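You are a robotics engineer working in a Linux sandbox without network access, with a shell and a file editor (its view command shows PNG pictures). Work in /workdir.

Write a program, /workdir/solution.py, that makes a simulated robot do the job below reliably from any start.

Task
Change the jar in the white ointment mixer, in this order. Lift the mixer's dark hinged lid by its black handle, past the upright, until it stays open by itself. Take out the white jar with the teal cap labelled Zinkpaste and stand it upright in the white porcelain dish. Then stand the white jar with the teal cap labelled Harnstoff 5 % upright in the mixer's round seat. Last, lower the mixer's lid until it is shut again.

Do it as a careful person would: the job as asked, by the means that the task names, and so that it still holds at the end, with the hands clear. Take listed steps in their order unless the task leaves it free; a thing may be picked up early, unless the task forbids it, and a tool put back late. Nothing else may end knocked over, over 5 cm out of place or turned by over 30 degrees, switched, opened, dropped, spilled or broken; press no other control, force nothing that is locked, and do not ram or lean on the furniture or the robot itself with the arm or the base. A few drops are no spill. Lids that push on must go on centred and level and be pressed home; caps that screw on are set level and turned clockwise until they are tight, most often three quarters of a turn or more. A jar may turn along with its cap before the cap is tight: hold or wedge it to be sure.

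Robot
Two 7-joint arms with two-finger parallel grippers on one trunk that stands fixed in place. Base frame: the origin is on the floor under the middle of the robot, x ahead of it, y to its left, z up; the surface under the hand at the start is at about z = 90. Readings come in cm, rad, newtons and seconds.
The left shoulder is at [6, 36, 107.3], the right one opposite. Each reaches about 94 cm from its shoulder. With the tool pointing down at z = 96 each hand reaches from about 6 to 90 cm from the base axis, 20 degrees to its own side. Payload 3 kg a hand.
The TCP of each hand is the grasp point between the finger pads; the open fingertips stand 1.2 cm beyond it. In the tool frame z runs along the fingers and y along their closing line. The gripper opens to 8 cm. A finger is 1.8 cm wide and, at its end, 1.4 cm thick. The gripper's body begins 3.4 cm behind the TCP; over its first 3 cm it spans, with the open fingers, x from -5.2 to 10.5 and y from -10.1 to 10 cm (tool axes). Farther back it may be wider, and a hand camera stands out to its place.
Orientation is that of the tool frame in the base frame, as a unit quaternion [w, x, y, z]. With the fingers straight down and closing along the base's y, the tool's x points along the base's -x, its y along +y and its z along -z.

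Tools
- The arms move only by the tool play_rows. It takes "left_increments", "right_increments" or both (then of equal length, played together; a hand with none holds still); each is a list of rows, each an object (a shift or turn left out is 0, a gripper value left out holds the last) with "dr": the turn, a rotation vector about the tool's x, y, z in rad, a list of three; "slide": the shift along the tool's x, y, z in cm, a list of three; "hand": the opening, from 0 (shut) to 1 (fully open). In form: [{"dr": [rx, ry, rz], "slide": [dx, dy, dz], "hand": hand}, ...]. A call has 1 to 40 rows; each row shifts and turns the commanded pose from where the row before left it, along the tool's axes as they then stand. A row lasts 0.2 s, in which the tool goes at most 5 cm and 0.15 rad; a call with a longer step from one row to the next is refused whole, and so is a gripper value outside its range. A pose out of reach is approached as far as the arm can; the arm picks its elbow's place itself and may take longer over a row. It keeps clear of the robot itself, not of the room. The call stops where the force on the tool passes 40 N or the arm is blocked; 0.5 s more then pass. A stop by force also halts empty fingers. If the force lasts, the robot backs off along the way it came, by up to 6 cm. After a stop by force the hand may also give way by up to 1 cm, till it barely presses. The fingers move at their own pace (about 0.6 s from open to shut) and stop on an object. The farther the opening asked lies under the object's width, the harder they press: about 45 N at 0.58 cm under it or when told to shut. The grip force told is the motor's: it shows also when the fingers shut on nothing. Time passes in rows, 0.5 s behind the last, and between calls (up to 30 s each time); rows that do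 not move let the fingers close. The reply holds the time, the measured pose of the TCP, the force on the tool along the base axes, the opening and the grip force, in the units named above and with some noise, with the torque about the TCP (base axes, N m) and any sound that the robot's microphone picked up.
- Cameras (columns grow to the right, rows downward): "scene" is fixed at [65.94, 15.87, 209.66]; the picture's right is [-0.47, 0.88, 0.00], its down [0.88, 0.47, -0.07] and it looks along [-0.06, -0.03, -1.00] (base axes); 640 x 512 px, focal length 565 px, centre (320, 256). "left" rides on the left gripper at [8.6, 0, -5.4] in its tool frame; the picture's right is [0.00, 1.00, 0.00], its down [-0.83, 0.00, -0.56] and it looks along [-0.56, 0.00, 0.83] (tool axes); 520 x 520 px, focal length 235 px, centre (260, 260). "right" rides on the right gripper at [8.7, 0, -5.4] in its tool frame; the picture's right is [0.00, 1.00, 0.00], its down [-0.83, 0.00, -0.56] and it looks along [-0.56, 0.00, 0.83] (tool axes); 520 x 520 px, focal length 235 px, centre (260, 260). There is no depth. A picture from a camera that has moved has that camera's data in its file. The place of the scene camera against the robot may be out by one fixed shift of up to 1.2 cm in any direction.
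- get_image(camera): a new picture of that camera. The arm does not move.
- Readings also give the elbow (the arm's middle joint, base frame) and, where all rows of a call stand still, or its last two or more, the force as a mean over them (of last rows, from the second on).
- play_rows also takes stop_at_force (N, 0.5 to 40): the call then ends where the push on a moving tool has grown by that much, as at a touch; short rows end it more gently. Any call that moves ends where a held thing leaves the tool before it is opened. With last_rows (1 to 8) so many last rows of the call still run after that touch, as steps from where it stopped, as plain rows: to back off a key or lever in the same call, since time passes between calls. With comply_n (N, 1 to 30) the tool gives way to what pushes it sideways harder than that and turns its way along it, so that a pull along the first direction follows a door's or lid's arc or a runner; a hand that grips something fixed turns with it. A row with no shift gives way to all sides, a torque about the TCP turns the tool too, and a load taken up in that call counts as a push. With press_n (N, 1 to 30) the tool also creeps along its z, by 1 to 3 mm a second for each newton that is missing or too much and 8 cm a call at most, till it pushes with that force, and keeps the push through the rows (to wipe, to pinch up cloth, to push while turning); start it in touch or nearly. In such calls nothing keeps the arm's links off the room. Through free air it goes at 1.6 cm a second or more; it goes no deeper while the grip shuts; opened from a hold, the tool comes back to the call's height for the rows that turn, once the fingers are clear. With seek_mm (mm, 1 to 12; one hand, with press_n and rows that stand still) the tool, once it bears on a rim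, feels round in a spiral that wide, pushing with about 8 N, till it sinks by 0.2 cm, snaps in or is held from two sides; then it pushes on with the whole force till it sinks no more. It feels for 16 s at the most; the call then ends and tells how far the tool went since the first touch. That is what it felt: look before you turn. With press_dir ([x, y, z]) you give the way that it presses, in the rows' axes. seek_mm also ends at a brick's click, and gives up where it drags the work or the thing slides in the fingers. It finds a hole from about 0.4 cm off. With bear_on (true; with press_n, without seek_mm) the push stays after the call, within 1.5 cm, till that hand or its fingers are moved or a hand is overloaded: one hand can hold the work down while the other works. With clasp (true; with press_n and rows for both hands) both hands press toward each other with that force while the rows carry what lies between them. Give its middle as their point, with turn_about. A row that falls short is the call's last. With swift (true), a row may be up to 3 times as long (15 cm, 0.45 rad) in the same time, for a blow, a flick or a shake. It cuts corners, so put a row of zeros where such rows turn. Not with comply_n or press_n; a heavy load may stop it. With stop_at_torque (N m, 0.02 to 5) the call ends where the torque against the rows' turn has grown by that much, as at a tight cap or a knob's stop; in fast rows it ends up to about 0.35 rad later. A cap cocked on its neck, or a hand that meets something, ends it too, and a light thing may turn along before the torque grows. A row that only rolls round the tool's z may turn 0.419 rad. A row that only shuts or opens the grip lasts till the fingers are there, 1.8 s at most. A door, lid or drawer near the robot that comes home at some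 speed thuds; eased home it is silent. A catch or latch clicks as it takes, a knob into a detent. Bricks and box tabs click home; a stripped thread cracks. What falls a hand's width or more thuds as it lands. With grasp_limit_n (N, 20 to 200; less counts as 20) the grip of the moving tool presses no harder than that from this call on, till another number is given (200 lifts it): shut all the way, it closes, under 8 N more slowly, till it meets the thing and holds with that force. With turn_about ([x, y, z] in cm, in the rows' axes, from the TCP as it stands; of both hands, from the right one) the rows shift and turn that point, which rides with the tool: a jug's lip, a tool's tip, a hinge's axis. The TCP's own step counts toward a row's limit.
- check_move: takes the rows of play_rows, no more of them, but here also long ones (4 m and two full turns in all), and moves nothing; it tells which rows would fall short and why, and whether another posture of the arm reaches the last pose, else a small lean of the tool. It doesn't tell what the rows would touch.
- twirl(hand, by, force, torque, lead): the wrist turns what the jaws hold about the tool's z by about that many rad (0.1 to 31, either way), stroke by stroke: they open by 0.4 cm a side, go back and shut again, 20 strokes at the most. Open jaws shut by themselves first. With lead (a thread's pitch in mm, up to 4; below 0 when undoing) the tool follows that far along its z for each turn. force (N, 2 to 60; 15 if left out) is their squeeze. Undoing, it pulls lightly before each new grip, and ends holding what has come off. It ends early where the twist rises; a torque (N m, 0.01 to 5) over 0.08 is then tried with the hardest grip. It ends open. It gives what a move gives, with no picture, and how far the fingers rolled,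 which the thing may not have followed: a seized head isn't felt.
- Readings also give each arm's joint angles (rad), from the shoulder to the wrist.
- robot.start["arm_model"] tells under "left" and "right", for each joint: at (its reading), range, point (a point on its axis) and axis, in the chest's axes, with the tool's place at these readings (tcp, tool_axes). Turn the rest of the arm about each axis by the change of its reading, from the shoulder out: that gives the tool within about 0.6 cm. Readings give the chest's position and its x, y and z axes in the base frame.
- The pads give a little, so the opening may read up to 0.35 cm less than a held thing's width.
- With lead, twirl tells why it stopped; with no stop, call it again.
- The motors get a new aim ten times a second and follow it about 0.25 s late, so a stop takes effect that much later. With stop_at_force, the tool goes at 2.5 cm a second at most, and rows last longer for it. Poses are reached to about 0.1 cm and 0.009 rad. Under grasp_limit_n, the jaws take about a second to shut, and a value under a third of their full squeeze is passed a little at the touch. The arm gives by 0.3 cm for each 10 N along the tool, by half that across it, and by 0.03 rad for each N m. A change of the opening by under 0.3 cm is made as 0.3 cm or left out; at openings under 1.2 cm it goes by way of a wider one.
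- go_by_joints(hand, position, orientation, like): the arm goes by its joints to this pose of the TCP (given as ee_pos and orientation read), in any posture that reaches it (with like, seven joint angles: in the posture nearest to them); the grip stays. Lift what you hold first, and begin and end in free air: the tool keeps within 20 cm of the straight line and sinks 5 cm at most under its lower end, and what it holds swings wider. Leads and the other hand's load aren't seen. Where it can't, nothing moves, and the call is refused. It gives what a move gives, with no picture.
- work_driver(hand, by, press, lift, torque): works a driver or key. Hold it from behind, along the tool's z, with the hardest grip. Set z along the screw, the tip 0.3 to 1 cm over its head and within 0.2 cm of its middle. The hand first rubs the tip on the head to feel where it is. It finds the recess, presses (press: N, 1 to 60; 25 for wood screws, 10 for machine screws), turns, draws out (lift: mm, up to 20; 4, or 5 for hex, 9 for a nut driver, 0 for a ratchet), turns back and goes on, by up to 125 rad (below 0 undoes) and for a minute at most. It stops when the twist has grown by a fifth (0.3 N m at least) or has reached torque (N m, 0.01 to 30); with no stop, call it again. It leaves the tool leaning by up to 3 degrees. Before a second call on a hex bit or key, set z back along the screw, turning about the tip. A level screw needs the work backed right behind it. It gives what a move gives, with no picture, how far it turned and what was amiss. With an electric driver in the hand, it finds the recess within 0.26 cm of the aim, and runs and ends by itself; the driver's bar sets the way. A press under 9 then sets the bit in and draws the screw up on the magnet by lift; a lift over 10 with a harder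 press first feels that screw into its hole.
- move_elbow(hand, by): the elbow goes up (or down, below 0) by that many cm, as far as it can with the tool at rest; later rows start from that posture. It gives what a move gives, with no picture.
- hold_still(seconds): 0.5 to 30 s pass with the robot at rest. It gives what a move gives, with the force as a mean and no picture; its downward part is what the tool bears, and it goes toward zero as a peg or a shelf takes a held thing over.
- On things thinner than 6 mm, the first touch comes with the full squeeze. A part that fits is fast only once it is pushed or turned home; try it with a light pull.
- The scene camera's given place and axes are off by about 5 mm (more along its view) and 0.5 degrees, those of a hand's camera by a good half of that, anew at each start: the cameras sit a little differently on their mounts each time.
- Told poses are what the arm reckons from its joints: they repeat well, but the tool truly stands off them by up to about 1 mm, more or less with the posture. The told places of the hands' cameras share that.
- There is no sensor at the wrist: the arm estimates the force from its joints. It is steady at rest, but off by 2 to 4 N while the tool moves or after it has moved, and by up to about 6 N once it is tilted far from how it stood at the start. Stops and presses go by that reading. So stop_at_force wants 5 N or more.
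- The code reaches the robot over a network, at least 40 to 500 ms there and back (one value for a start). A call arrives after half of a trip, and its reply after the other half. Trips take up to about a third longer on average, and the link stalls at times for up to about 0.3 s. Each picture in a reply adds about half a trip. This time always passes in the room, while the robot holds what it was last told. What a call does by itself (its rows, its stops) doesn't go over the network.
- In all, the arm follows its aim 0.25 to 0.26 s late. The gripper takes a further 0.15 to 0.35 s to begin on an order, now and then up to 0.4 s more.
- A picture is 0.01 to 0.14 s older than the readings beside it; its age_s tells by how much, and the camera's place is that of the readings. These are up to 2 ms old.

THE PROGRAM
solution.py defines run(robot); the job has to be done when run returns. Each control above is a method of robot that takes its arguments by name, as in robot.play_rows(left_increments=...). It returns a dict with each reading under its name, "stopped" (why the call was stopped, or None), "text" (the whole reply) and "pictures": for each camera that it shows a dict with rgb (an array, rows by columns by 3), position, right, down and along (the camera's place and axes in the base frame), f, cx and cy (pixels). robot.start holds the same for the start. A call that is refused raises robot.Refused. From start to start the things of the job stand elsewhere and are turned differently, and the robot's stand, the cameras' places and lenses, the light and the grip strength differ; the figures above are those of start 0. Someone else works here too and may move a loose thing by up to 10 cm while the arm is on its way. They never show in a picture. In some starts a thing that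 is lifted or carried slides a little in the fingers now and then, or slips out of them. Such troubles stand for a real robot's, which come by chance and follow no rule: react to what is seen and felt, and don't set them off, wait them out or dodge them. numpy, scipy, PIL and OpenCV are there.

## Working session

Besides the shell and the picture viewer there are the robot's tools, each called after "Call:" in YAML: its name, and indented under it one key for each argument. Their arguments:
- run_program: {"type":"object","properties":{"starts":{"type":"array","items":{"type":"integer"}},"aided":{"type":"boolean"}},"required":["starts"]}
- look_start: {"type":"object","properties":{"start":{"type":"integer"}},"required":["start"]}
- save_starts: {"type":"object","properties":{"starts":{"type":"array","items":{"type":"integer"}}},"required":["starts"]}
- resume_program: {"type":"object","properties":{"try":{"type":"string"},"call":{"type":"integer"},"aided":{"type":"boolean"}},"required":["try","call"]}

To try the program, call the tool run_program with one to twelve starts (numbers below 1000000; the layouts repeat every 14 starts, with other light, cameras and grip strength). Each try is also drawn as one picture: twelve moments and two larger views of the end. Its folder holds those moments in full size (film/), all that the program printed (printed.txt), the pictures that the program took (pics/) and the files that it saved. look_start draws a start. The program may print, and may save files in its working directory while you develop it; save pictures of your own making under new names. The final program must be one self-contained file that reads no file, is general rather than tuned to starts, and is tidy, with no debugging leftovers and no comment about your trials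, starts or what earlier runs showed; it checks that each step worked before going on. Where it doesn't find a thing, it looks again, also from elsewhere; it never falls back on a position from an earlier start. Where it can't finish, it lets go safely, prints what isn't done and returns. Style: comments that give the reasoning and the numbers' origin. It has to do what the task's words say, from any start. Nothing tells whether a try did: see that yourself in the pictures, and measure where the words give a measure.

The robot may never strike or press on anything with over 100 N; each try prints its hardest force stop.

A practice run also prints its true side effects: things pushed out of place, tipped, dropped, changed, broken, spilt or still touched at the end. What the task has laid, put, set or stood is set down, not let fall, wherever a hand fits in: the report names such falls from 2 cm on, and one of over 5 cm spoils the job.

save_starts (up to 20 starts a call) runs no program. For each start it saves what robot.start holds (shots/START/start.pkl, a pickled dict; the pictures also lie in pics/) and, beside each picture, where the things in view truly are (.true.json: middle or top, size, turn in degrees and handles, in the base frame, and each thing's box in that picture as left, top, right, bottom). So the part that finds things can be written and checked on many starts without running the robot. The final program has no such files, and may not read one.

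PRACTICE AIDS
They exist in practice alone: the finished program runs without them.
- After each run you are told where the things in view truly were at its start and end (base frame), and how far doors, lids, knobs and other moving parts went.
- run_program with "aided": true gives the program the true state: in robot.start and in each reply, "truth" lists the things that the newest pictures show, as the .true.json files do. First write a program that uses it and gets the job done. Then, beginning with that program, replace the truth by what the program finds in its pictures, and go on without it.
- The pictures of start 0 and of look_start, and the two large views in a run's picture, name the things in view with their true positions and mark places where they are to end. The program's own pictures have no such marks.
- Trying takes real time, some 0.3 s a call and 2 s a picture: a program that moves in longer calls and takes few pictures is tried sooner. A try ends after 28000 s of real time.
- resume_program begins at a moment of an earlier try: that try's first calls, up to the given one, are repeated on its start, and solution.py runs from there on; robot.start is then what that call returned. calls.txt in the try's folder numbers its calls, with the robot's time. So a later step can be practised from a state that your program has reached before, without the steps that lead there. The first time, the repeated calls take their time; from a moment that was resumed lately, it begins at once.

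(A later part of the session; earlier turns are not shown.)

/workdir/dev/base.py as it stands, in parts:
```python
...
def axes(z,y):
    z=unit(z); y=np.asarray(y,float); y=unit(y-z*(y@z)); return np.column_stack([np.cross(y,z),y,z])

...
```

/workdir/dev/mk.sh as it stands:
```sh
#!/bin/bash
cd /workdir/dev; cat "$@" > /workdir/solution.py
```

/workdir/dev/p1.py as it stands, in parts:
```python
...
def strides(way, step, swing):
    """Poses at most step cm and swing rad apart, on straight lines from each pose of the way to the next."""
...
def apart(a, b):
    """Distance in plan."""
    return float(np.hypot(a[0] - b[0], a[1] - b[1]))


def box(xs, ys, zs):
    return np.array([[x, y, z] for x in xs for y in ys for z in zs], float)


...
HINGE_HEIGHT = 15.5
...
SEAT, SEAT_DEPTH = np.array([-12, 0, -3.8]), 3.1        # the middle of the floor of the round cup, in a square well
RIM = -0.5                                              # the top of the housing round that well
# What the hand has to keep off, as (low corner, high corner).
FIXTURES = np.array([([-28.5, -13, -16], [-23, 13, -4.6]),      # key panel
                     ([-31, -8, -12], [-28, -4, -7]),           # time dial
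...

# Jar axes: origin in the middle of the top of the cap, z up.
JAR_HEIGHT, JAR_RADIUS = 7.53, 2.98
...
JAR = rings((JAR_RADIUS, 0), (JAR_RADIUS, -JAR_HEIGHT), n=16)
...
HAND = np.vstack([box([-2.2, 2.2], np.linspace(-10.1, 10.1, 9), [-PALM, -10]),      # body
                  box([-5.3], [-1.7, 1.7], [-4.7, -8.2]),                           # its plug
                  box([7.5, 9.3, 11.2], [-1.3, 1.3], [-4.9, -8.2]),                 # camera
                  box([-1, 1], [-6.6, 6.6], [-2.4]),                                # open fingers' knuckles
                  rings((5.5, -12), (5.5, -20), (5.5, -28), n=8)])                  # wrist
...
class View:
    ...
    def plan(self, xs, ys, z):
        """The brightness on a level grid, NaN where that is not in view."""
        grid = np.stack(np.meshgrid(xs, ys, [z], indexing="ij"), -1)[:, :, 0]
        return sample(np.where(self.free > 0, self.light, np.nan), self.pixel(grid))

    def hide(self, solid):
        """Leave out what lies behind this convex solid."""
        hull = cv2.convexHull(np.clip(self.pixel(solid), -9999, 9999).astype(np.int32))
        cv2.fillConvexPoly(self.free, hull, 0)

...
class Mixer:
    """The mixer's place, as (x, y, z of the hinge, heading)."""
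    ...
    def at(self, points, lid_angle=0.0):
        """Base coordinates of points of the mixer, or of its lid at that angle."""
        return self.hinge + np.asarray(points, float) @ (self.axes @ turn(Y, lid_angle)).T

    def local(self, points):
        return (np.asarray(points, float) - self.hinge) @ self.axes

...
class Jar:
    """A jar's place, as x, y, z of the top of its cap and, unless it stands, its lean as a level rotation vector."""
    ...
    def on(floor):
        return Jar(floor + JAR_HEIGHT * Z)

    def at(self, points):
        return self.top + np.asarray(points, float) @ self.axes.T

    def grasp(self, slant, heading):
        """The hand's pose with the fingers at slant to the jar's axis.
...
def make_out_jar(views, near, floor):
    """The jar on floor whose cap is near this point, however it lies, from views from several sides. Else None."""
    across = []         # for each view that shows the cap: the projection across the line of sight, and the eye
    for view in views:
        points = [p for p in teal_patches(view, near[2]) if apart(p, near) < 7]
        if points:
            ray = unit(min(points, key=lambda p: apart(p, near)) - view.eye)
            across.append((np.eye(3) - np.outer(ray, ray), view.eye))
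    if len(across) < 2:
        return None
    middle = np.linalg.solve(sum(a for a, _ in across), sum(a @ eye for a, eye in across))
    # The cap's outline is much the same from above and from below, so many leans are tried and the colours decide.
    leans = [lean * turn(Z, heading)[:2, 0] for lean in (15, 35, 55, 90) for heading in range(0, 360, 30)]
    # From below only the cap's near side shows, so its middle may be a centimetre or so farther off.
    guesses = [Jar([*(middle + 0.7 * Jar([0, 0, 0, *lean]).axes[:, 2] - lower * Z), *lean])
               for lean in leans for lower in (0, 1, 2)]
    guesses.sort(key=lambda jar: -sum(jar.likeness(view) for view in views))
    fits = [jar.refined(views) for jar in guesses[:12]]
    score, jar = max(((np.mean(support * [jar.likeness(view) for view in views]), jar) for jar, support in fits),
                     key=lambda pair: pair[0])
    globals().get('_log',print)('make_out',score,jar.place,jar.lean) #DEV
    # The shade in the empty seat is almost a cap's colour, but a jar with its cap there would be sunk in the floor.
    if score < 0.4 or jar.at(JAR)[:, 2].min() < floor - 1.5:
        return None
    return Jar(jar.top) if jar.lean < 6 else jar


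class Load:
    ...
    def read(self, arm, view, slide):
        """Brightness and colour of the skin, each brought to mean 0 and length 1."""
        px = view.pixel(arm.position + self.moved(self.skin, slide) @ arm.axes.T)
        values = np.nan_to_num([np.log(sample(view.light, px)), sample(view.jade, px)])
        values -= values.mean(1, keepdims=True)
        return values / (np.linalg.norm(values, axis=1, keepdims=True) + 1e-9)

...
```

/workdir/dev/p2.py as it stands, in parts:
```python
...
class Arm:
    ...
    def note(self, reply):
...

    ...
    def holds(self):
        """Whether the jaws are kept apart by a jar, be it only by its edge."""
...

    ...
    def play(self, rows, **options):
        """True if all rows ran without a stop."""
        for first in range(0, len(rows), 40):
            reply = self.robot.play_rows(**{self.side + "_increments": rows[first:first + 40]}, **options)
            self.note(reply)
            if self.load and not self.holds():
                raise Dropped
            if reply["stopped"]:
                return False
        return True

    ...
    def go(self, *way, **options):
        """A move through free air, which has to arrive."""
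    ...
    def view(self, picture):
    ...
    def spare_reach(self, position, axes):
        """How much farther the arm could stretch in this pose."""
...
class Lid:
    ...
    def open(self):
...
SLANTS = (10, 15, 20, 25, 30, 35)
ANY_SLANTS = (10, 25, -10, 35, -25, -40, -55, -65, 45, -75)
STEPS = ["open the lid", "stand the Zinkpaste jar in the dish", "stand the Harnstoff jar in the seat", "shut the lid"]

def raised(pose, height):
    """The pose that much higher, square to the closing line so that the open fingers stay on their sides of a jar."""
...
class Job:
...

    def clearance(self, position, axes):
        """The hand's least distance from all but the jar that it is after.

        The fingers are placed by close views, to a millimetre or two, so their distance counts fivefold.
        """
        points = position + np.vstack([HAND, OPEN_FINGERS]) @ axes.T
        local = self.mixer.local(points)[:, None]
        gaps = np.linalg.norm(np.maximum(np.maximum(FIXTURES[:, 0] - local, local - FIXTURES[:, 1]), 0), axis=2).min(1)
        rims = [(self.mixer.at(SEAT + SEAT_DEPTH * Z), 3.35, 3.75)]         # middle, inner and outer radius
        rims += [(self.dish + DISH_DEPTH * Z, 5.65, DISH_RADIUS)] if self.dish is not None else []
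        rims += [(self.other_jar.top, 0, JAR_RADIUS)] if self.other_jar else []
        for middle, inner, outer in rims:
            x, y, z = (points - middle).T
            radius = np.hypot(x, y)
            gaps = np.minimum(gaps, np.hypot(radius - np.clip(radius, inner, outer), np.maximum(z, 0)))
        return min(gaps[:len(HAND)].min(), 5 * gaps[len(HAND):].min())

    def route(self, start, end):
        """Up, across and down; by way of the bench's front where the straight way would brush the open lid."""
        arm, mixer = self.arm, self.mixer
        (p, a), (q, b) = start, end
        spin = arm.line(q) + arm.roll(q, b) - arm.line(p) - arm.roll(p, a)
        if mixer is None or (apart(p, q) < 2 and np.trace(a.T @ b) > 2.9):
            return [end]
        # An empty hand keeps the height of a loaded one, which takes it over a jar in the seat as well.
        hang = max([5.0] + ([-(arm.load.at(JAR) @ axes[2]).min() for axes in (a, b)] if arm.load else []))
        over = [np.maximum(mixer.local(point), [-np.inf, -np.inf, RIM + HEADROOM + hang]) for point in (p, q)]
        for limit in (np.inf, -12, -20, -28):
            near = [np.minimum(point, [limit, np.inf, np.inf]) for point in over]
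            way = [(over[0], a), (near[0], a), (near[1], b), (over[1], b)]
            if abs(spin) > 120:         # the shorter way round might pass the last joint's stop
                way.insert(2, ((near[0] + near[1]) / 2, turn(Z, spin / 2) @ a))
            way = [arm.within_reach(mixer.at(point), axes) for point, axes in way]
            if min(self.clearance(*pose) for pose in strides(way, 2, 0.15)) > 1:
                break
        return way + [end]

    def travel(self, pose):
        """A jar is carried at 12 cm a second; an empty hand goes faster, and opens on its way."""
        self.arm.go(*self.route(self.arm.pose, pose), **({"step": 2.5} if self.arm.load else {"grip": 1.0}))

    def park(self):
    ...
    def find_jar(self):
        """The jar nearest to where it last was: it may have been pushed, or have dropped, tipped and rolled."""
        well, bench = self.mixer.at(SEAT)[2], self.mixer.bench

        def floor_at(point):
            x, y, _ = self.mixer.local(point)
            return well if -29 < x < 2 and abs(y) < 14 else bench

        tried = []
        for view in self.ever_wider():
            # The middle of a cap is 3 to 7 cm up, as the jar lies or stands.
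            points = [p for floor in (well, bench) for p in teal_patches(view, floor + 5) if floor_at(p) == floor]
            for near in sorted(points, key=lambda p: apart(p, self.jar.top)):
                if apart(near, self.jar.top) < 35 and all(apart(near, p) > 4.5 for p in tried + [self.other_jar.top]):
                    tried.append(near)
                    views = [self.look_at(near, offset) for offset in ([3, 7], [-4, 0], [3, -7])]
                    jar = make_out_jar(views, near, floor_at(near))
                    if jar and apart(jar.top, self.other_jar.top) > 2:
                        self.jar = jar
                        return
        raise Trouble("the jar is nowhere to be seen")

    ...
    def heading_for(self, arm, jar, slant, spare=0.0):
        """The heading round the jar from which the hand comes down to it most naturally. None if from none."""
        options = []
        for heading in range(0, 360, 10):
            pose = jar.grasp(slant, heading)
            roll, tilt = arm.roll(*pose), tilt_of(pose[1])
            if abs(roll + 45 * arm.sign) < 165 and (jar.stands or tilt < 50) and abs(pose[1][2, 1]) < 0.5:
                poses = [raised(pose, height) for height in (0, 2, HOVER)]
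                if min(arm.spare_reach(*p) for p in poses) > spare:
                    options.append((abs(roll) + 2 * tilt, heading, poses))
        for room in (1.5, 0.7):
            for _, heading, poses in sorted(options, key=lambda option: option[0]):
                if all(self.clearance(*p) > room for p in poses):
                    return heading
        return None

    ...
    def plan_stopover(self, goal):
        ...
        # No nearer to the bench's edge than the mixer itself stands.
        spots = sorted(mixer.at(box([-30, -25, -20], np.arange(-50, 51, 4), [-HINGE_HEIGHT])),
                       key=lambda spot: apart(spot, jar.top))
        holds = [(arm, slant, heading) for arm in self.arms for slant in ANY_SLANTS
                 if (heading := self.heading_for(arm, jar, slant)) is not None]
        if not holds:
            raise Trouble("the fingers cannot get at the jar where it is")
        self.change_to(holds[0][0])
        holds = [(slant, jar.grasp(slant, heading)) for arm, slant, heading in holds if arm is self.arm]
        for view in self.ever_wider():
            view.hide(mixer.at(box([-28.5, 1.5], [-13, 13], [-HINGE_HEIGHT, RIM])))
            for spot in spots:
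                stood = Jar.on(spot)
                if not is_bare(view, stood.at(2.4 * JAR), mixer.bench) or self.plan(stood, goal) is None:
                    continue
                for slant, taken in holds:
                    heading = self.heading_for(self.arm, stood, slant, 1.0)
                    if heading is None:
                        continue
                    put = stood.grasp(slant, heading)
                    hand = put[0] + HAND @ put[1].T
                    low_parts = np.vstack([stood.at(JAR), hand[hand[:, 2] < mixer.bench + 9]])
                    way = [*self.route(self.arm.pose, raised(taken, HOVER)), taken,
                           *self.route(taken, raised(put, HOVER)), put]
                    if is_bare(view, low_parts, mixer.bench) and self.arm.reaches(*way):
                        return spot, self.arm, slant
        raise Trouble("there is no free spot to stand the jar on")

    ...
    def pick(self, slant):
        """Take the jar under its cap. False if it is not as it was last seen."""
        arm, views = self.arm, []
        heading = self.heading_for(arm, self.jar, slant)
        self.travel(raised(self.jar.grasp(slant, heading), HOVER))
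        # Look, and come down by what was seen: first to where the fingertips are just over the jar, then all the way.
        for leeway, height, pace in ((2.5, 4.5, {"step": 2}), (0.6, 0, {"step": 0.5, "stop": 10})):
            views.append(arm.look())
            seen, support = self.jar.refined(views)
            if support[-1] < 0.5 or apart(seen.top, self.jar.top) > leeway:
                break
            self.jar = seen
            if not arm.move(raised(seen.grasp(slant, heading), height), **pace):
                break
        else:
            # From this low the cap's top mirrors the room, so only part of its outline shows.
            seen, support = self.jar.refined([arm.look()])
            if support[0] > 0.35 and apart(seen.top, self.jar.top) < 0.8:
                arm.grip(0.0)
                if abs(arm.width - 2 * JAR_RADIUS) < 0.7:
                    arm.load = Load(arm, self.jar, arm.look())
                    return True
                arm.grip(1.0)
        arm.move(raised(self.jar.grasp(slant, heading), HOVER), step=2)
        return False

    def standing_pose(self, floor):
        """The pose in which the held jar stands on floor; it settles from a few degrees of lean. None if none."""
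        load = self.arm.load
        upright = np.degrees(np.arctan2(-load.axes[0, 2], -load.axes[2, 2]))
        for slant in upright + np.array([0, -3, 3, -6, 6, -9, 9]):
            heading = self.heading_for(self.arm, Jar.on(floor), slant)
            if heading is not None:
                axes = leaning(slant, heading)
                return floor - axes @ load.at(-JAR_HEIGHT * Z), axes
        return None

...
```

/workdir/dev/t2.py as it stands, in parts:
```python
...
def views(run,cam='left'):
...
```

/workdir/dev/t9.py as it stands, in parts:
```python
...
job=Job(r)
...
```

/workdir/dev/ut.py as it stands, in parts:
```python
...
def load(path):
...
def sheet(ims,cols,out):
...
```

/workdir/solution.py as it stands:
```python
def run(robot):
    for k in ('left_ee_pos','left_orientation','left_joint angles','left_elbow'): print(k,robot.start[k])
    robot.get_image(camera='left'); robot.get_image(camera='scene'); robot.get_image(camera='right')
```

View /workdir/pics/a.png

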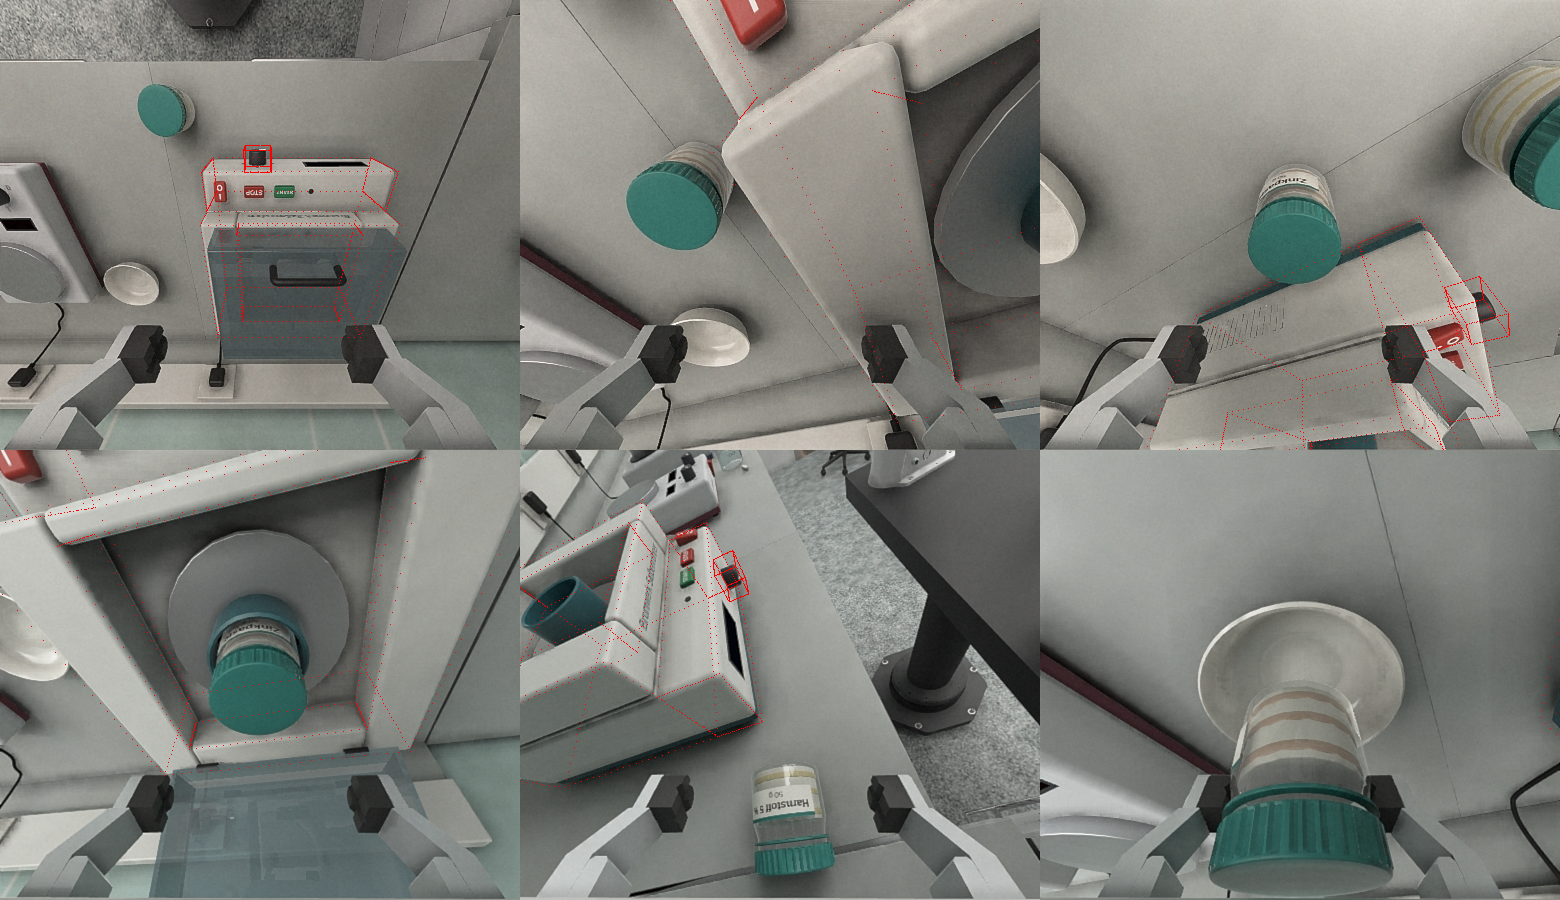

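```bash
cd /workdir/dev; python3 - <<'E'
s=open('p1.py').read()
def rep(a,b):
    global s
    assert s.count(a)==1,a
    s=s.replace(a,b)
a=s.index("FIXTURES = "); b=s.index("# Jar axes")
s=s[:a]+'''FIXTURES = np.array([([-28.5, -14, -16], [-22.5, 14, -4.6]),    # key panel
                     ([-31, -8, -12], [-28, -4, -7]),           # time dial
                     ([-22.5, -14, -16], [1.5, 14, -4.1]),      # housing up to the turntable
                     ([-22.7, -14, -16], [-20.4, 14, RIM]),     # the well's four walls
                     ([-3.5, -14, -16], [1.5, 14, RIM]),
                     ([-22.7, -14, -16], [1.5, -9, RIM]),
                     ([-22.7, 9, -16], [1.5, 14, RIM]),
                     ([-0.5, -12, 0], [13, 12, 23]),            # open lid
                     ([1.5, -99, 31.5], [25, 99, 60]),          # wall shelf with its brackets
                     ([-99, -99, -30], [99, 99, -15.5])])       # work top

'''+s[b:]
rep("if score < 0.4 or jar.at","if score < 0.3 or jar.at")
open('p1.py','w').write(s)
s=open('p2.py').read()
rep('''ANY_SLANTS = (10, 25, -10, 35, -25, -40, -55, -65, 45, -75)
''','''ANY_SLANTS = (10, 25, -10, 35, -25, -40, -55, 45, -65, 55, -75, 65)
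# Past these tilts the wrist or the camera would come down on the bench. A jar held at a greater slant is set down
# leaning by the rest, up to 20 degrees; it rights itself from twice that.
FLATTEST = (-55, 45)
''')
rep('''    def clearance(self, position, axes):
        """The hand's least distance from all but the jar that it is after.

        The fingers are placed by close views, to a millimetre or two, so their distance counts fivefold.
        """
''','''    def clearance(self, position, axes, fingers=1):
        """The hand's least distance from all but the jar that it is after, that of the fingers times fingers."""
        if self.mixer is None:
            return np.inf
''')
rep("5 * gaps[len(HAND):].min())","fingers * gaps[len(HAND):].min())")
rep('''        """A jar is carried at 12 cm a second; an empty hand goes faster, and opens on its way."""
        self.arm.go(*self.route(self.arm.pose, pose), **({"step": 2.5} if self.arm.load else {"grip": 1.0}))
''','''        """A row takes a jar 2.5 cm and an empty hand 4 cm, but neither by more than half the room that is left.

        The arm stops 0.25 s late, so at that pace a contact stays far under 100 N. An empty hand opens on its way.
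        """
        arm = self.arm
        fine, way = strides([arm.pose, *self.route(arm.pose, pose)], 0.5, 0.015), []
        while len(fine) > 1:
            room = min(self.clearance(*ahead) for ahead in fine[:9:4])
            fine = fine[int(np.clip(room, 1, min(5 if arm.load else 8, len(fine) - 1))):]
            way.append(fine[0])
        arm.go(*way or [pose], grip=None if arm.load else 1.0)
''')
rep('''            if min(self.clearance(*pose) for pose in strides(way, 2, 0.15)) > 1:''','''            if min(self.clearance(*pose) for pose in strides(way, 2, 0.15)) > 1.5:''')
rep('''        for room in (1.5, 0.7):
            for _, heading, poses in sorted(options, key=lambda option: option[0]):
                if all(self.clearance(*p) > room for p in poses):
''','''        # The fingers come down by close views, to a millimetre or two, so a fifth of the room will do for them.
        for room in (2.5, 1.5, 0.8):
            for _, heading, poses in sorted(options, key=lambda option: option[0]):
                if all(self.clearance(*p, fingers=5) > room for p in poses):
''')
rep('''            view.hide(mixer.at(box([-28.5, 1.5], [-13, 13], [-HINGE_HEIGHT, RIM])))''','''            view.hide(mixer.at(box([-28.5, 1.5], [-14, 14], [-HINGE_HEIGHT, RIM])))''')
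rep('''        holds = [(slant, jar.grasp(slant, heading)) for arm, slant, heading in holds if arm is self.arm]
''','''        holds = [(slant, jar.grasp(slant, heading)) for arm, slant, heading in holds if arm is self.arm]
''')
rep('''                    heading = self.heading_for(self.arm, stood, slant, 1.0)
                    if heading is None:
                        continue
                    put = stood.grasp(slant, heading)
''','''                    tilt = np.clip(slant, *FLATTEST)
                    heading = self.heading_for(self.arm, stood, tilt, 1.0)
                    if heading is None:
                        continue
                    put = stood.grasp(tilt, heading)
''')
rep('''        for leeway, height, pace in ((2.5, 4.5, {"step": 2}), (0.6, 0, {"step": 0.5, "stop": 10})):''','''        for leeway, height, pace in ((2.5, 4.5, {"step": 1}), (0.6, 0, {"step": 0.5, "stop": 10})):''')
rep('''        upright = np.degrees(np.arctan2(-load.axes[0, 2], -load.axes[2, 2]))
''','''        upright = np.clip(np.degrees(np.arctan2(-load.axes[0, 2], -load.axes[2, 2])), *FLATTEST)
''')
rep('''                return floor - axes @ load.at(-JAR_HEIGHT * Z), axes
''','''                x, y, _ = axes @ load.at(-JAR_HEIGHT * Z)
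                return floor - [x, y, (load.at(JAR) @ axes[2]).min()], axes
''')
rep("return well if -29 < x < 2 and abs(y) < 14 else bench","return well if -28.5 < x < 1.5 and abs(y) < 14 else bench")
open('p2.py','w').write(s)
E
python3 t9.py; cat > t12.py <<'E'
from t9 import *
import json
for i in range(14):
    T={}
    for c in ('scene','left','right'):
        for t in json.load(open(f'/workdir/shots/{i}/pics/000_{c}.true.json'))['things']: T.setdefault(t['name'],t)
    L=T['ointment mixer lid']['centre']; job.mixer=m=Mixer([L[0]+11.2,L[1],105.5,0]); job.dish=np.array(T['catch dish'].get('centre') or T['catch dish']['top'])
    new=Jar([L[0]+11.2-35.5,L[1]-19,97.53]); old=Jar.on(m.at(SEAT)); o=[]
    for jar,other,goal in ((old,new,job.dish),(new,Jar.on(job.dish),m.at(SEAT))):
        job.other_jar=other; p=job.plan(jar,goal)
        if p is None: o.append(None); continue
        arm,s=p; o.append((arm.side[0],s))
        for e in (jar,Jar.on(goal)):
            h=job.heading_for(arm,e,s); P=e.grasp(s,h); o.append('h%d c%.1f/%.1f r%.1f'%((h+180)%360-180,job.clearance(*P,99),job.clearance(*raised(P,9)),arm.spare_reach(*raised(P,9))))
    print(i,m.local(job.dish)[:2],*o)
E
python3 t12.py
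```

```text
mixer 83.5 25
 cup   [(-180, ('l', 10)), (-150, ('l', 10)), (-120, ('l', 10)), (-90, ('l', 10)), (-60, ('l', 35)), (-30, ('l', 45)), (0, ('l', 55)), (30, ('l', 45)), (60, ('l', 35)), (90, ('l', 10)), (120, ('l', 10)), (150, ('l', 10))]
 bench [(-180, ('l', -55)), (-150, ('l', -55)), (-120, ('l', -55)), (-90, ('l', 45)), (-60, ('l', 45)), (-30, ('l', 65)), (0, None), (30, None), (60, None), (90, None), (120, None), (150, ('l', -55))]
mixer 83.5 35
 cup   [(-180, ('l', 10)), (-150, ('l', 10)), (-120, ('l', 10)), (-90, ('l', 10)), (-60, ('l', 35)), (-30, ('l', 45)), (0, ('l', 55)), (30, ('l', 45)), (60, ('l', 35)), (90, ('l', 10)), (120, ('l', 10)), (150, ('l', 10))]
 bench [(-180, ('l', -55)), (-150, ('l', -55)), (-120, ('l', -55)), (-90, ('l', 45)), (-60, ('l', 45)), (-30, ('l', 65)), (0, None), (30, None), (60, None), (90, None), (120, None), (150, ('l', -55))]
mixer 88.5 30
 cup   [(-180, ('l', 10)), (-150, ('l', 10)), (-120, ('l', 10)), (-90, ('l', 10)), (-60, ('l', 35)), (-30, ('l', 55)), (0, ('l', 65)), (30, ('l', 45)), (60, ('l', 35)), (90, ('l', 10)), (120, ('l', 10)), (150, ('l', 10))]
 bench [(-180, ('l', -55)), (-150, ('l', -55)), (-120, ('l', -55)), (-90, ('l', 45)), (-60, None), (-30, None), (0, None), (30, None), (60, None), (90, None), (120, None), (150, ('l', -55))]
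0 [ -0.9 -34.1] ('l', 35) h-10 c1.0/9.1 r19.9 h-30 c3.8/9.6 r3.0 ('l', 10) h0 c3.1/6.4 r30.7 h-10 c4.6/6.9 r10.9
1 [-10.7 -26.3] ('l', 10) h-10 c4.6/6.9 r10.4 h-30 c1.6/3.5 r4.7 ('l', 10) h0 c3.1/6.4 r27.9 h-10 c4.6/6.9 r10.4
2 [-13.7 -28.5] ('l', 10) h-10 c4.6/6.9 r10.4 h-30 c3.8/5.2 r6.2 ('l', 10) h0 c3.1/6.4 r27.9 h-10 c4.6/6.9 r10.4
3 [-15.3 -28.4] ('l', 10) h-10 c4.6/6.9 r10.4 h-30 c3.7/5.1 r7.5 ('l', 10) h0 c3.1/6.4 r27.9 h-10 c4.6/6.9 r10.4
4 [-15.8 -28.8] ('l', 10) h-10 c4.6/6.9 r10.9 h-30 c3.9/5.4 r10.2 ('l', 10) h0 c3.1/6.4 r30.7 h-10 c4.6/6.9 r10.9
5 [-14.7 -30.1] ('l', 10) h-10 c4.6/6.9 r10.9 h-30 c3.9/6.6 r8.7 ('l', 10) h0 c3.1/6.4 r30.7 h-10 c4.6/6.9 r10.9
6 [-13.8 -30. ] ('l', 10) h-10 c4.6/6.9 r10.4 h-30 c3.9/6.5 r5.5 ('l', 10) h0 c3.1/6.4 r27.9 h-10 c4.6/6.9 r10.4
7 [-22.3 -25.5] ('l', 10) h-10 c4.6/6.9 r10.4 h-50 c1.6/4.0 r14.5 ('l', 10) h0 c3.1/6.4 r27.9 h-10 c4.6/6.9 r10.4
8 [  1.2 -28.3] ('l', 30) h-10 c1.5/9.1 r18.2 h-10 c3.1/4.3 r2.0 ('l', 10) h0 c3.1/6.4 r30.7 h-10 c4.6/6.9 r10.9
9 [-15.7 -27.3] ('l', 10) h0 c4.7/7.1 r11.2 h-20 c2.5/4.0 r13.0 ('l', 10) h0 c3.1/6.4 r33.0 h0 c4.7/7.1 r11.2
10 [-23.  -35.6] ('l', 10) h0 c4.7/7.1 r6.4 h-30 c3.9/9.2 r8.5 ('l', 10) h0 c3.1/6.4 r26.7 h0 c4.7/7.1 r6.4
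11 [-10.3 -24.9] ('l', 10) h-10 c4.6/6.9 r10.9 h40 c2.2/4.2 r5.0 ('l', 10) h0 c3.1/6.4 r30.7 h-10 c4.6/6.9 r10.9
12 [ -1.7 -34.9] ('l', 35) h-10 c1.0/9.1 r19.3 h-30 c3.8/9.7 r0.9 ('l', 10) h0 c3.1/6.4 r27.9 h-10 c4.6/6.9 r10.4
13 [-13.5 -29.6] ('l', 10) h-10 c4.6/6.9 r10.4 h-30 c3.9/6.1 r5.4 ('l', 10) h0 c3.1/6.4 r27.9 h-10 c4.6/6.9 r10.4
```

```bash
cd /workdir/dev; ./mk.sh p1.py p2.py p3.py p4.py
```

```text
(no output)
```

Call:
run_program:
  starts: [15,24,26,25]

```text
start 15: the program ran to its end; ended at 344 s after 180 calls; force stops 0; side effects: none; picture: runs/029_start15/film.png
truly, at the start (base frame, cm): ointment mixer lid middle [72.3, 25.0, 109.6], turned to -0.0 degrees (shut 0.0, open 100.0); catch dish top [72.8, -1.3, 90.7], turned 12.0 degrees; mixing jar middle [48.0, 6.0, 93.6], turned -90.0 degrees; lid middle [48.0, 6.0, 96.8], turned -90.0 degrees
truly, at the end (base frame, cm): ointment mixer lid middle [72.3, 25.0, 109.6], turned to -0.0 degrees (shut 0.0, open 100.0); mixing jar middle [72.7, -1.2, 94.3], turned 155.0 degrees; catch dish top [72.8, -1.3, 90.7], turned 12.0 degrees; ointment mixer start key middle [58.0, 23.0, 100.1], slid to -0.0 (shut 0.0, open 0.2)
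truly, parts that move: ointment mixer lid turns from 0 (shut) to 100 (open) degrees: -0 at the start, -0 to 100 on the way, -0 at the end; ointment mixer stop key slides from 0 (shut) to 2 (open) mm: -0 at the start, -0 to -0 on the way, -0 at the end; ointment mixer start key slides from 0 (shut) to 2 (open) mm: -0 at the start, -0 to -0 on the way, -0 at the end; ointment mixer power switch turns from -12 (shut) to 12 (open) degrees: -12 at the start, -12 to -12 on the way, -12 at the end; ointment mixer time dial turns from 0 (shut) to 180 (open) degrees: 0 at the start, 0 to 0 on the way, 0 at the end; making bench first unit first drawer slides from 0 (shut) to 430 (open) mm: 0 at the start, 0 to 0 on the way, 0 at the end; mixer cup turns from 0 (shut) to 360 (open) degrees: 0 at the start, -1.1 to 0.9 on the way, -1.1 at the end; hotplate stirrer heat dial turns from 0 (shut) to 240 (open) degrees: 0 at the start, 0 to 0 on the way, 0 at the end
The jar slipped from the fingers.
The jar slipped from the fingers.
The jar is changed and the lid is shut.

start 24: the program ran to its end; ended at 212 s after 122 calls; force stops 0; side effects: none; picture: runs/029_start24/film.png
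truly, at the start (base frame, cm): ointment mixer lid middle [77.3, 30.0, 109.6], turned to -0.0 degrees (shut 0.0, open 100.0); catch dish top [65.5, -5.6, 90.7], turned -91.0 degrees; mixing jar middle [53.0, 11.0, 93.6], turned -90.0 degrees
truly, at the end (base frame, cm): ointment mixer lid middle [94.5, 30.0, 115.8], turned to 100.0 degrees (shut 0.0, open 100.0); mixing jar middle [65.5, -5.6, 94.3], turned -89.0 degrees; catch dish top [65.5, -5.6, 90.7], turned -91.0 degrees; mixing jar middle [52.8, 11.1, 93.6], turned -90.0 degrees; mixer cup seat top [76.5, 30.0, 101.7], turned -90.0 degrees; lid middle [52.8, 11.1, 96.8], turned -90.0 degrees; ointment mixer power switch middle [62.9, 18.5, 100.3], turned to -12.0 degrees (shut -12.0, open 12.0); ointment mixer stop key middle [63.0, 23.5, 100.1], slid to -0.0 (shut 0.0, open 0.2); ointment mixer time dial middle [59.0, 24.0, 96.0], turned to 0.0 degrees (shut 0.0, open 180.0); ointment mixer start key middle [63.0, 28.0, 100.1], slid to -0.0 (shut 0.0, open 0.2); lid middle [65.5, -5.6, 97.5], turned -89.0 degrees; porcelain dish middle [65.5, -5.6, 92.1], turned -91.0 degrees; mixer cup middle [76.5, 30.0, 101.4], turned to 0.0 degrees (shut 0.0, open 360.0); ointment mixer middle [75.0, 30.0, 97.5], turned -90.0 degrees; hotplate stirrer heat dial middle [64.5, -18.3, 98.0], turned to 0.0 degrees (shut 0.0, open 240.0); hotplate stirrer speed dial middle [64.5, -27.7, 98.0], turned to 0.0 degrees (shut 0.0, open 240.0)
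truly, parts that move: ointment mixer lid turns from 0 (shut) to 100 (open) degrees: -0 at the start, -0 to 100 on the way, 100 at the end; ointment mixer stop key slides from 0 (shut) to 2 (open) mm: -0 at the start, -0 to -0 on the way, -0 at the end; ointment mixer start key slides from 0 (shut) to 2 (open) mm: -0 at the start, -0 to -0 on the way, -0 at the end; ointment mixer power switch turns from -12 (shut) to 12 (open) degrees: -12 at the start, -12 to -12 on the way, -12 at the end; ointment mixer time dial turns from 0 (shut) to 180 (open) degrees: 0 at the start, 0 to 0 on the way, 0 at the end; making bench first unit first drawer slides from 0 (shut) to 430 (open) mm: 0 at the start, 0 to 0 on the way, 0 at the end; mixer cup turns from 0 (shut) to 360 (open) degrees: -0 at the start, -0 to -0 on the way, 0 at the end; hotplate stirrer heat dial turns from 0 (shut) to 240 (open) degrees: 0 at the start, 0 to 0 on the way, 0 at the end
The jar slipped from the fingers.
Stopped: the left hand was held up on its way. Not done: stand the Harnstoff jar in the seat; shut the lid.

start 26: the program ran to its end; ended at 265 s after 152 calls; force stops 0; side effects: none; picture: runs/029_start26/film.png
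truly, at the start (base frame, cm): ointment mixer lid middle [72.3, 25.0, 109.6], turned to -0.0 degrees (shut 0.0, open 100.0); catch dish top [81.8, -9.9, 90.7], turned 76.0 degrees; mixing jar middle [48.0, 6.0, 93.6], turned -90.0 degrees
truly, at the end (base frame, cm): ointment mixer lid middle [72.3, 25.0, 109.6], turned to -0.0 degrees (shut 0.0, open 100.0); mixing jar middle [81.7, -9.9, 94.3], turned -111.0 degrees; catch dish top [81.8, -9.9, 90.7], turned 76.0 degrees; ointment mixer start key middle [58.0, 23.0, 100.1], slid to -0.0 (shut 0.0, open 0.2)
truly, parts that move: ointment mixer lid turns from 0 (shut) to 100 (open) degrees: -0 at the start, -0 to 100 on the way, -0 at the end; ointment mixer stop key slides from 0 (shut) to 2 (open) mm: -0 at the start, -0 to -0 on the way, -0 at the end; ointment mixer start key slides from 0 (shut) to 2 (open) mm: -0 at the start, -0 to -0 on the way, -0 at the end; ointment mixer power switch turns from -12 (shut) to 12 (open) degrees: -12 at the start, -12 to -12 on the way, -12 at the end; ointment mixer time dial turns from 0 (shut) to 180 (open) degrees: 0 at the start, 0 to 0 on the way, 0 at the end; making bench first unit first drawer slides from 0 (shut) to 430 (open) mm: 0 at the start, 0 to 0 on the way, 0 at the end; mixer cup turns from 0 (shut) to 360 (open) degrees: -0 at the start, -0.1 to -0 on the way, -0.1 at the end; hotplate stirrer heat dial turns from 0 (shut) to 240 (open) degrees: 0 at the start, 0 to 0 on the way, 0 at the end
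t53 [ 71.24  24.8  114.39] stopped in row 3 (left hand): the held thing left the tool; the commanded pose is now the measured o
The jar slipped from the fingers.
The jar slipped from the fingers.
The jar is changed and the lid is shut.

start 25: the program ran to its end; ended at 369 s after 185 calls; force stops 0; side effects: none; picture: runs/029_start25/film.png
truly, at the start (base frame, cm): ointment mixer lid middle [72.3, 30.0, 109.6], turned to -0.0 degrees (shut 0.0, open 100.0); catch dish top [73.2, 5.1, 90.7], turned -42.0 degrees; mixing jar middle [48.0, 11.0, 93.6], turned -90.0 degrees
truly, at the end (base frame, cm): ointment mixer lid middle [72.3, 30.0, 109.6], turned to -0.0 degrees (shut 0.0, open 100.0); mixing jar middle [73.1, 5.1, 94.3], turned 19.0 degrees; catch dish top [73.2, 5.1, 90.7], turned -42.0 degrees; ointment mixer start key middle [58.0, 28.0, 100.1], slid to -0.0 (shut 0.0, open 0.2); ointment mixer stop key middle [58.0, 23.5, 100.1], slid to -0.0 (shut 0.0, open 0.2)
truly, parts that move: ointment mixer lid turns from 0 (shut) to 100 (open) degrees: -0 at the start, -0 to 100 on the way, -0 at the end; ointment mixer stop key slides from 0 (shut) to 2 (open) mm: -0 at the start, -0 to -0 on the way, -0 at the end; ointment mixer start key slides from 0 (shut) to 2 (open) mm: -0 at the start, -0 to -0 on the way, -0 at the end; ointment mixer power switch turns from -12 (shut) to 12 (open) degrees: -12 at the start, -12 to -12 on the way, -12 at the end; ointment mixer time dial turns from 0 (shut) to 180 (open) degrees: 0 at the start, 0 to 0 on the way, 0 at the end; making bench first unit first drawer slides from 0 (shut) to 430 (open) mm: 0 at the start, 0 to 0 on the way, 0 at the end; mixer cup turns from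 0 (shut) to 360 (open) degrees: -0 at the start, -0.7 to -0 on the way, -0.7 at the end; hotplate stirrer heat dial turns from 0 (shut) to 240 (open) degrees: 0 at the start, 0 to 0 on the way, 0 at the end
The jar slipped from the fingers.
The jar slipped from the fingers.
The jar is changed and the lid is shut.
```

```bash
cd /workdir/dev; ./rep.sh 029; awk '/SCEN bench/{f=1} f{print; n++} n>6{exit}' ../runs/029_start24/log.txt | cut -c1-170;  awk '/DROPPED/{f=1} f{print; n++} n>3{exit}' ../runs/029_start26/log.txt | cut -c1-170
```

```text
== runs/029_start15 180 calls
A0 A101 s0.55 pick(10) 
   SCEN well [-1.76 -1.5   0.  ] DROPPED 
   find_jar None [ 74.9   27.11 109.08 -27.86  44.32] 
   plan_stopover ([58.2  -1.03 90.08] left 35) s0.55 pick(35) slide 0.16 [0.02 0.01 0.12] slide 0.15 [ 0.03 -0.01 0.06] slide 0.18 [ 0.  -0.01 0.07] 
   find_jar None [58.34 -0.71 97.61  0.    0.  ] s0.53 pick(10) slide 0.16 [-0.01 -0.01 -0.01] placed s0.55 pick(10) 
   SCEN bench 74.37361551419316 [53.85 49.01 90.08] DROPPED 
   find_jar None [ 55.27  51.85  92.92 -86.86  23.58] 
   plan_stopover ([63.82 66.92 90.08] left 45) s0.56 pick(45) 
   find_jar None [63.89 66.95 97.58  0.    0.  ] s0.55 pick(10) placed placed A101 guide A69 A0
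== runs/029_start24 122 calls
A0 A84 guide A101 pick(10) 
   SCEN well [-0.71  1.61  0.  ] DROPPED 
   find_jar None [ 78.25  27.01 109.55  34.15  19.9 ] 
   plan_stopover ([68.61 56.01 89.94] left 25) pick(25) 
   find_jar None [68.95 56.56 97.46  0.    0.  ] pick(10) placed pick(10) 
   SCEN bench 170.43609321847435 [57.6  54.07 89.94] slide 0.05 [-0.35 0.13 0.42]
== runs/029_start25 185 calls
A0 A100 pick(10) 
   SCEN well [0.3  2.37 0.  ] DROPPED 
   find_jar None [ 71.56  25.8  108.82  56.06   0.75] 
   plan_stopover ([58.4   3.99 89.95] left 10) pick(10) 
   find_jar None [58.3   3.85 97.51  0.    0.  ] pick(10) placed pick(10) 
   SCEN bench 166.39805269567304 [54.24  5.   89.95] DROPPED 
   find_jar None [ 49.76   4.83  92.94 -22.77 -87.07] 
   plan_stopover ([58.56 55.99 89.95] left -65) pick(-65) 
   find_jar None [58.05 55.81 97.49  0.    0.  ] pick(10) placed placed A100 guide A71 A-0
== runs/029_start26 152 calls
A-0 A100 pick(30) slide 0.58 [0. 0. 0.] 
   SCEN well [-0.59 -1.07  0.  ] DROPPED 
   find_jar None [ 71.31  25.03 109.23   0.     0.  ] pick(30) placed pick(10) 
   SCEN bench 145.46940695794413 [55.26 48.95 89.89] DROPPED 
   find_jar None [ 51.78  51.03  92.85 -51.61 -73.73] 
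   plan_stopover ([53.32  2.95 89.89] left -65) pick(-65) 
   find_jar None [52.86  3.37 97.41  0.    0.  ] pick(10) placed placed A100 guide A71 A-0
SCEN bench 170.43609321847435 [57.6  54.07 89.94]
    t176 l [ 55.46  41.83 114.14] w 5.92 F [-0.8, -1.7, 0.0] q6 0.724 
    t181 l [ 56.43  54.23 104.08] w 5.92 F [-0.8, 0.2, 2.6] q6 -0.518 
    t183 l [ 56.42  54.32 100.23] w 5.92 F [-0.9, 0.5, 2.5] q6 -0.572 
    t184 l [56.44 54.45 99.51] w 5.92 F [-0.7, 0.1, 1.7] q6 -0.564 
    t193 l [ 54.06  24.47 114.04] w 5.92 F [-2.1, -0.3, -2.1] q6 1.817 
    t198 l [ 52.88  10.95 103.98] w 5.92 F [-1.1, 0.4, -0.3] q6 1.557 
DROPPED
    t57 l [ 70.7   23.69 114.31] w 7.99 F [-1.3, 1.5, 0.3] q6 0.565 
    t59 l [ 70.65  23.63 123.3 ] w 7.99 F [-1.3, -0.4, -1.2] q6 0.787 
carry (left 30 . .) -> False 
```

```bash
cd /workdir/dev; grep -n -B3 -A7 "left the tool" ../runs/029_start26/log.txt | cut -c1-200; cat > t11.py <<'E'
from t2 import *
V=views('029_start26'); K=list(V); print([(k,round(V[k].tcp[2],1)) for k in K[:16]])
sheet([V[k].rgb for k in K[8:11]],3,'/workdir/pics/a.png')
E
python3 t11.py
```

```text
31-cap [ 71.45  24.88 109.17   0.     0.  ] -> ([ 71.61  24.93 109.2    0.     0.  ] [0.86])
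32-    t52 l [ 71.22  24.83 107.26] w 5.89 F [-0.3, 0.7, 0.7] q6 0.401 
33-pick (30) -> True 
34:    t53 l [ 71.24  24.8  114.39] w 4.75 F [-0.1, -0.5, -1.1] q6 0.571 stopped in row 3 (left hand): the held thing left the tool; the commanded pose is now the measured one
35-follow  -> None 0.58 [0. 0. 0.]
36-SCEN well [-0.59 -1.07  0.  ]
37-    t56 l [ 70.69  23.69 114.3 ] w 0.0 F [-1.4, 1.5, 0.4] q6 0.565 
38-DROPPED
39-    t57 l [ 70.7   23.69 114.31] w 7.99 F [-1.3, 1.5, 0.3] q6 0.565 
40-    t59 l [ 70.65  23.63 123.3 ] w 7.99 F [-1.3, -0.4, -1.2] q6 0.787 
41-carry (left 30 . .) -> False 
[(0, np.float64(145.7)), (3, np.float64(129.1)), (6, np.float64(121.8)), (8, np.float64(117.9)), (10, np.float64(132.4)), (23, np.float64(132.2)), (25, np.float64(116.3)), (27, np.float64(111.7)), (30, np.float64(107.3)), (32, np.float64(107.2)), (34, np.float64(114.3)), (39, np.float64(123.3)), (42, np.float64(117.1)), (44, np.float64(116.5)), (46, np.float64(116.5)), (49, np.float64(116.3))]
```

View /workdir/pics/a.png

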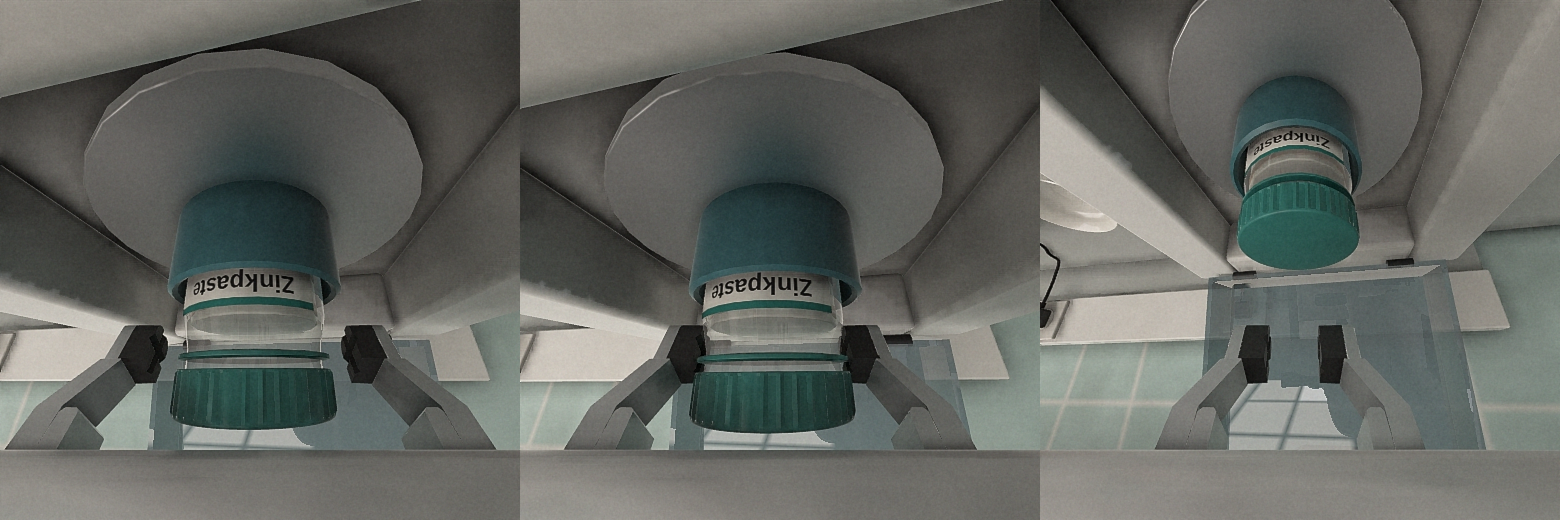

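```bash
cd /workdir/dev; python3 - <<'E'
s=open('p1.py').read()
def rep(a,b):
    global s
    assert s.count(a)==1,a
    s=s.replace(a,b)
rep('''    middle = np.linalg.solve(sum(a for a, _ in across), sum(a @ eye for a, eye in across))
''','''    middle = near + np.linalg.lstsq(sum(a for a, _ in across), sum(a @ (eye - near) for a, eye in across), 1e-3)[0]
''')
open('p1.py','w').write(s)
s=open('p2.py').read()
rep('''            if self.load and not self.holds():
                raise Dropped
''','''            if self.load and abs(self.width - 2 * JAR_RADIUS) > 0.4:
                self.note(self.robot.hold_still(seconds=0.6))       # empty jaws take that long to shut
                if not self.holds():
                    raise Dropped
''')
rep("if apart(near, self.jar.top) < 35 and","if apart(near, self.jar.top) < 40 and")
open('p2.py','w').write(s)
E
python3 t10.py | awk '{print $1,$2,$4,$8,$11}' | tr '\n' ';' ; ./mk.sh p1.py p2.py p3.py
```

```text
022_start1 0.91 0.91 22 OK;022_start1 0.98 0.98 0 OK;022_start1 0.96 0.96 1 OK;022_start2 0.73 0.72 51 OK;022_start3 0.80 0.77 56 OK;022_start3 0.96 0.96 0 OK;022_start3 0.94 0.95 1 OK;022_start4 0.18 0.19 12 None;022_start4 0.83 0.84 13 OK;022_start4 0.91 0.91 2 OK;022_start4 0.86 0.87 2 OK;023_start5 0.98 0.98 61 OK;023_start5 0.96 0.96 0 OK;023_start6 0.58 0.50 90 OK;023_start7 0.95 0.95 2 OK;023_start7 0.36 0.58 90 OK;023_start8 0.70 0.62 58 OK;023_start8 0.98 0.87 3 OK;023_start8 0.97 0.97 0 OK;026_start10 0.98 0.98 0 OK;026_start10 0.31 0.30 12 None;026_start10 0.21 0.22 90 None;026_start10 0.68 0.61 90 OK;026_start11 0.97 0.97 1 OK;026_start13 0.99 0.99 2 OK;026_start9 0.55 0.60 90 OK;
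```

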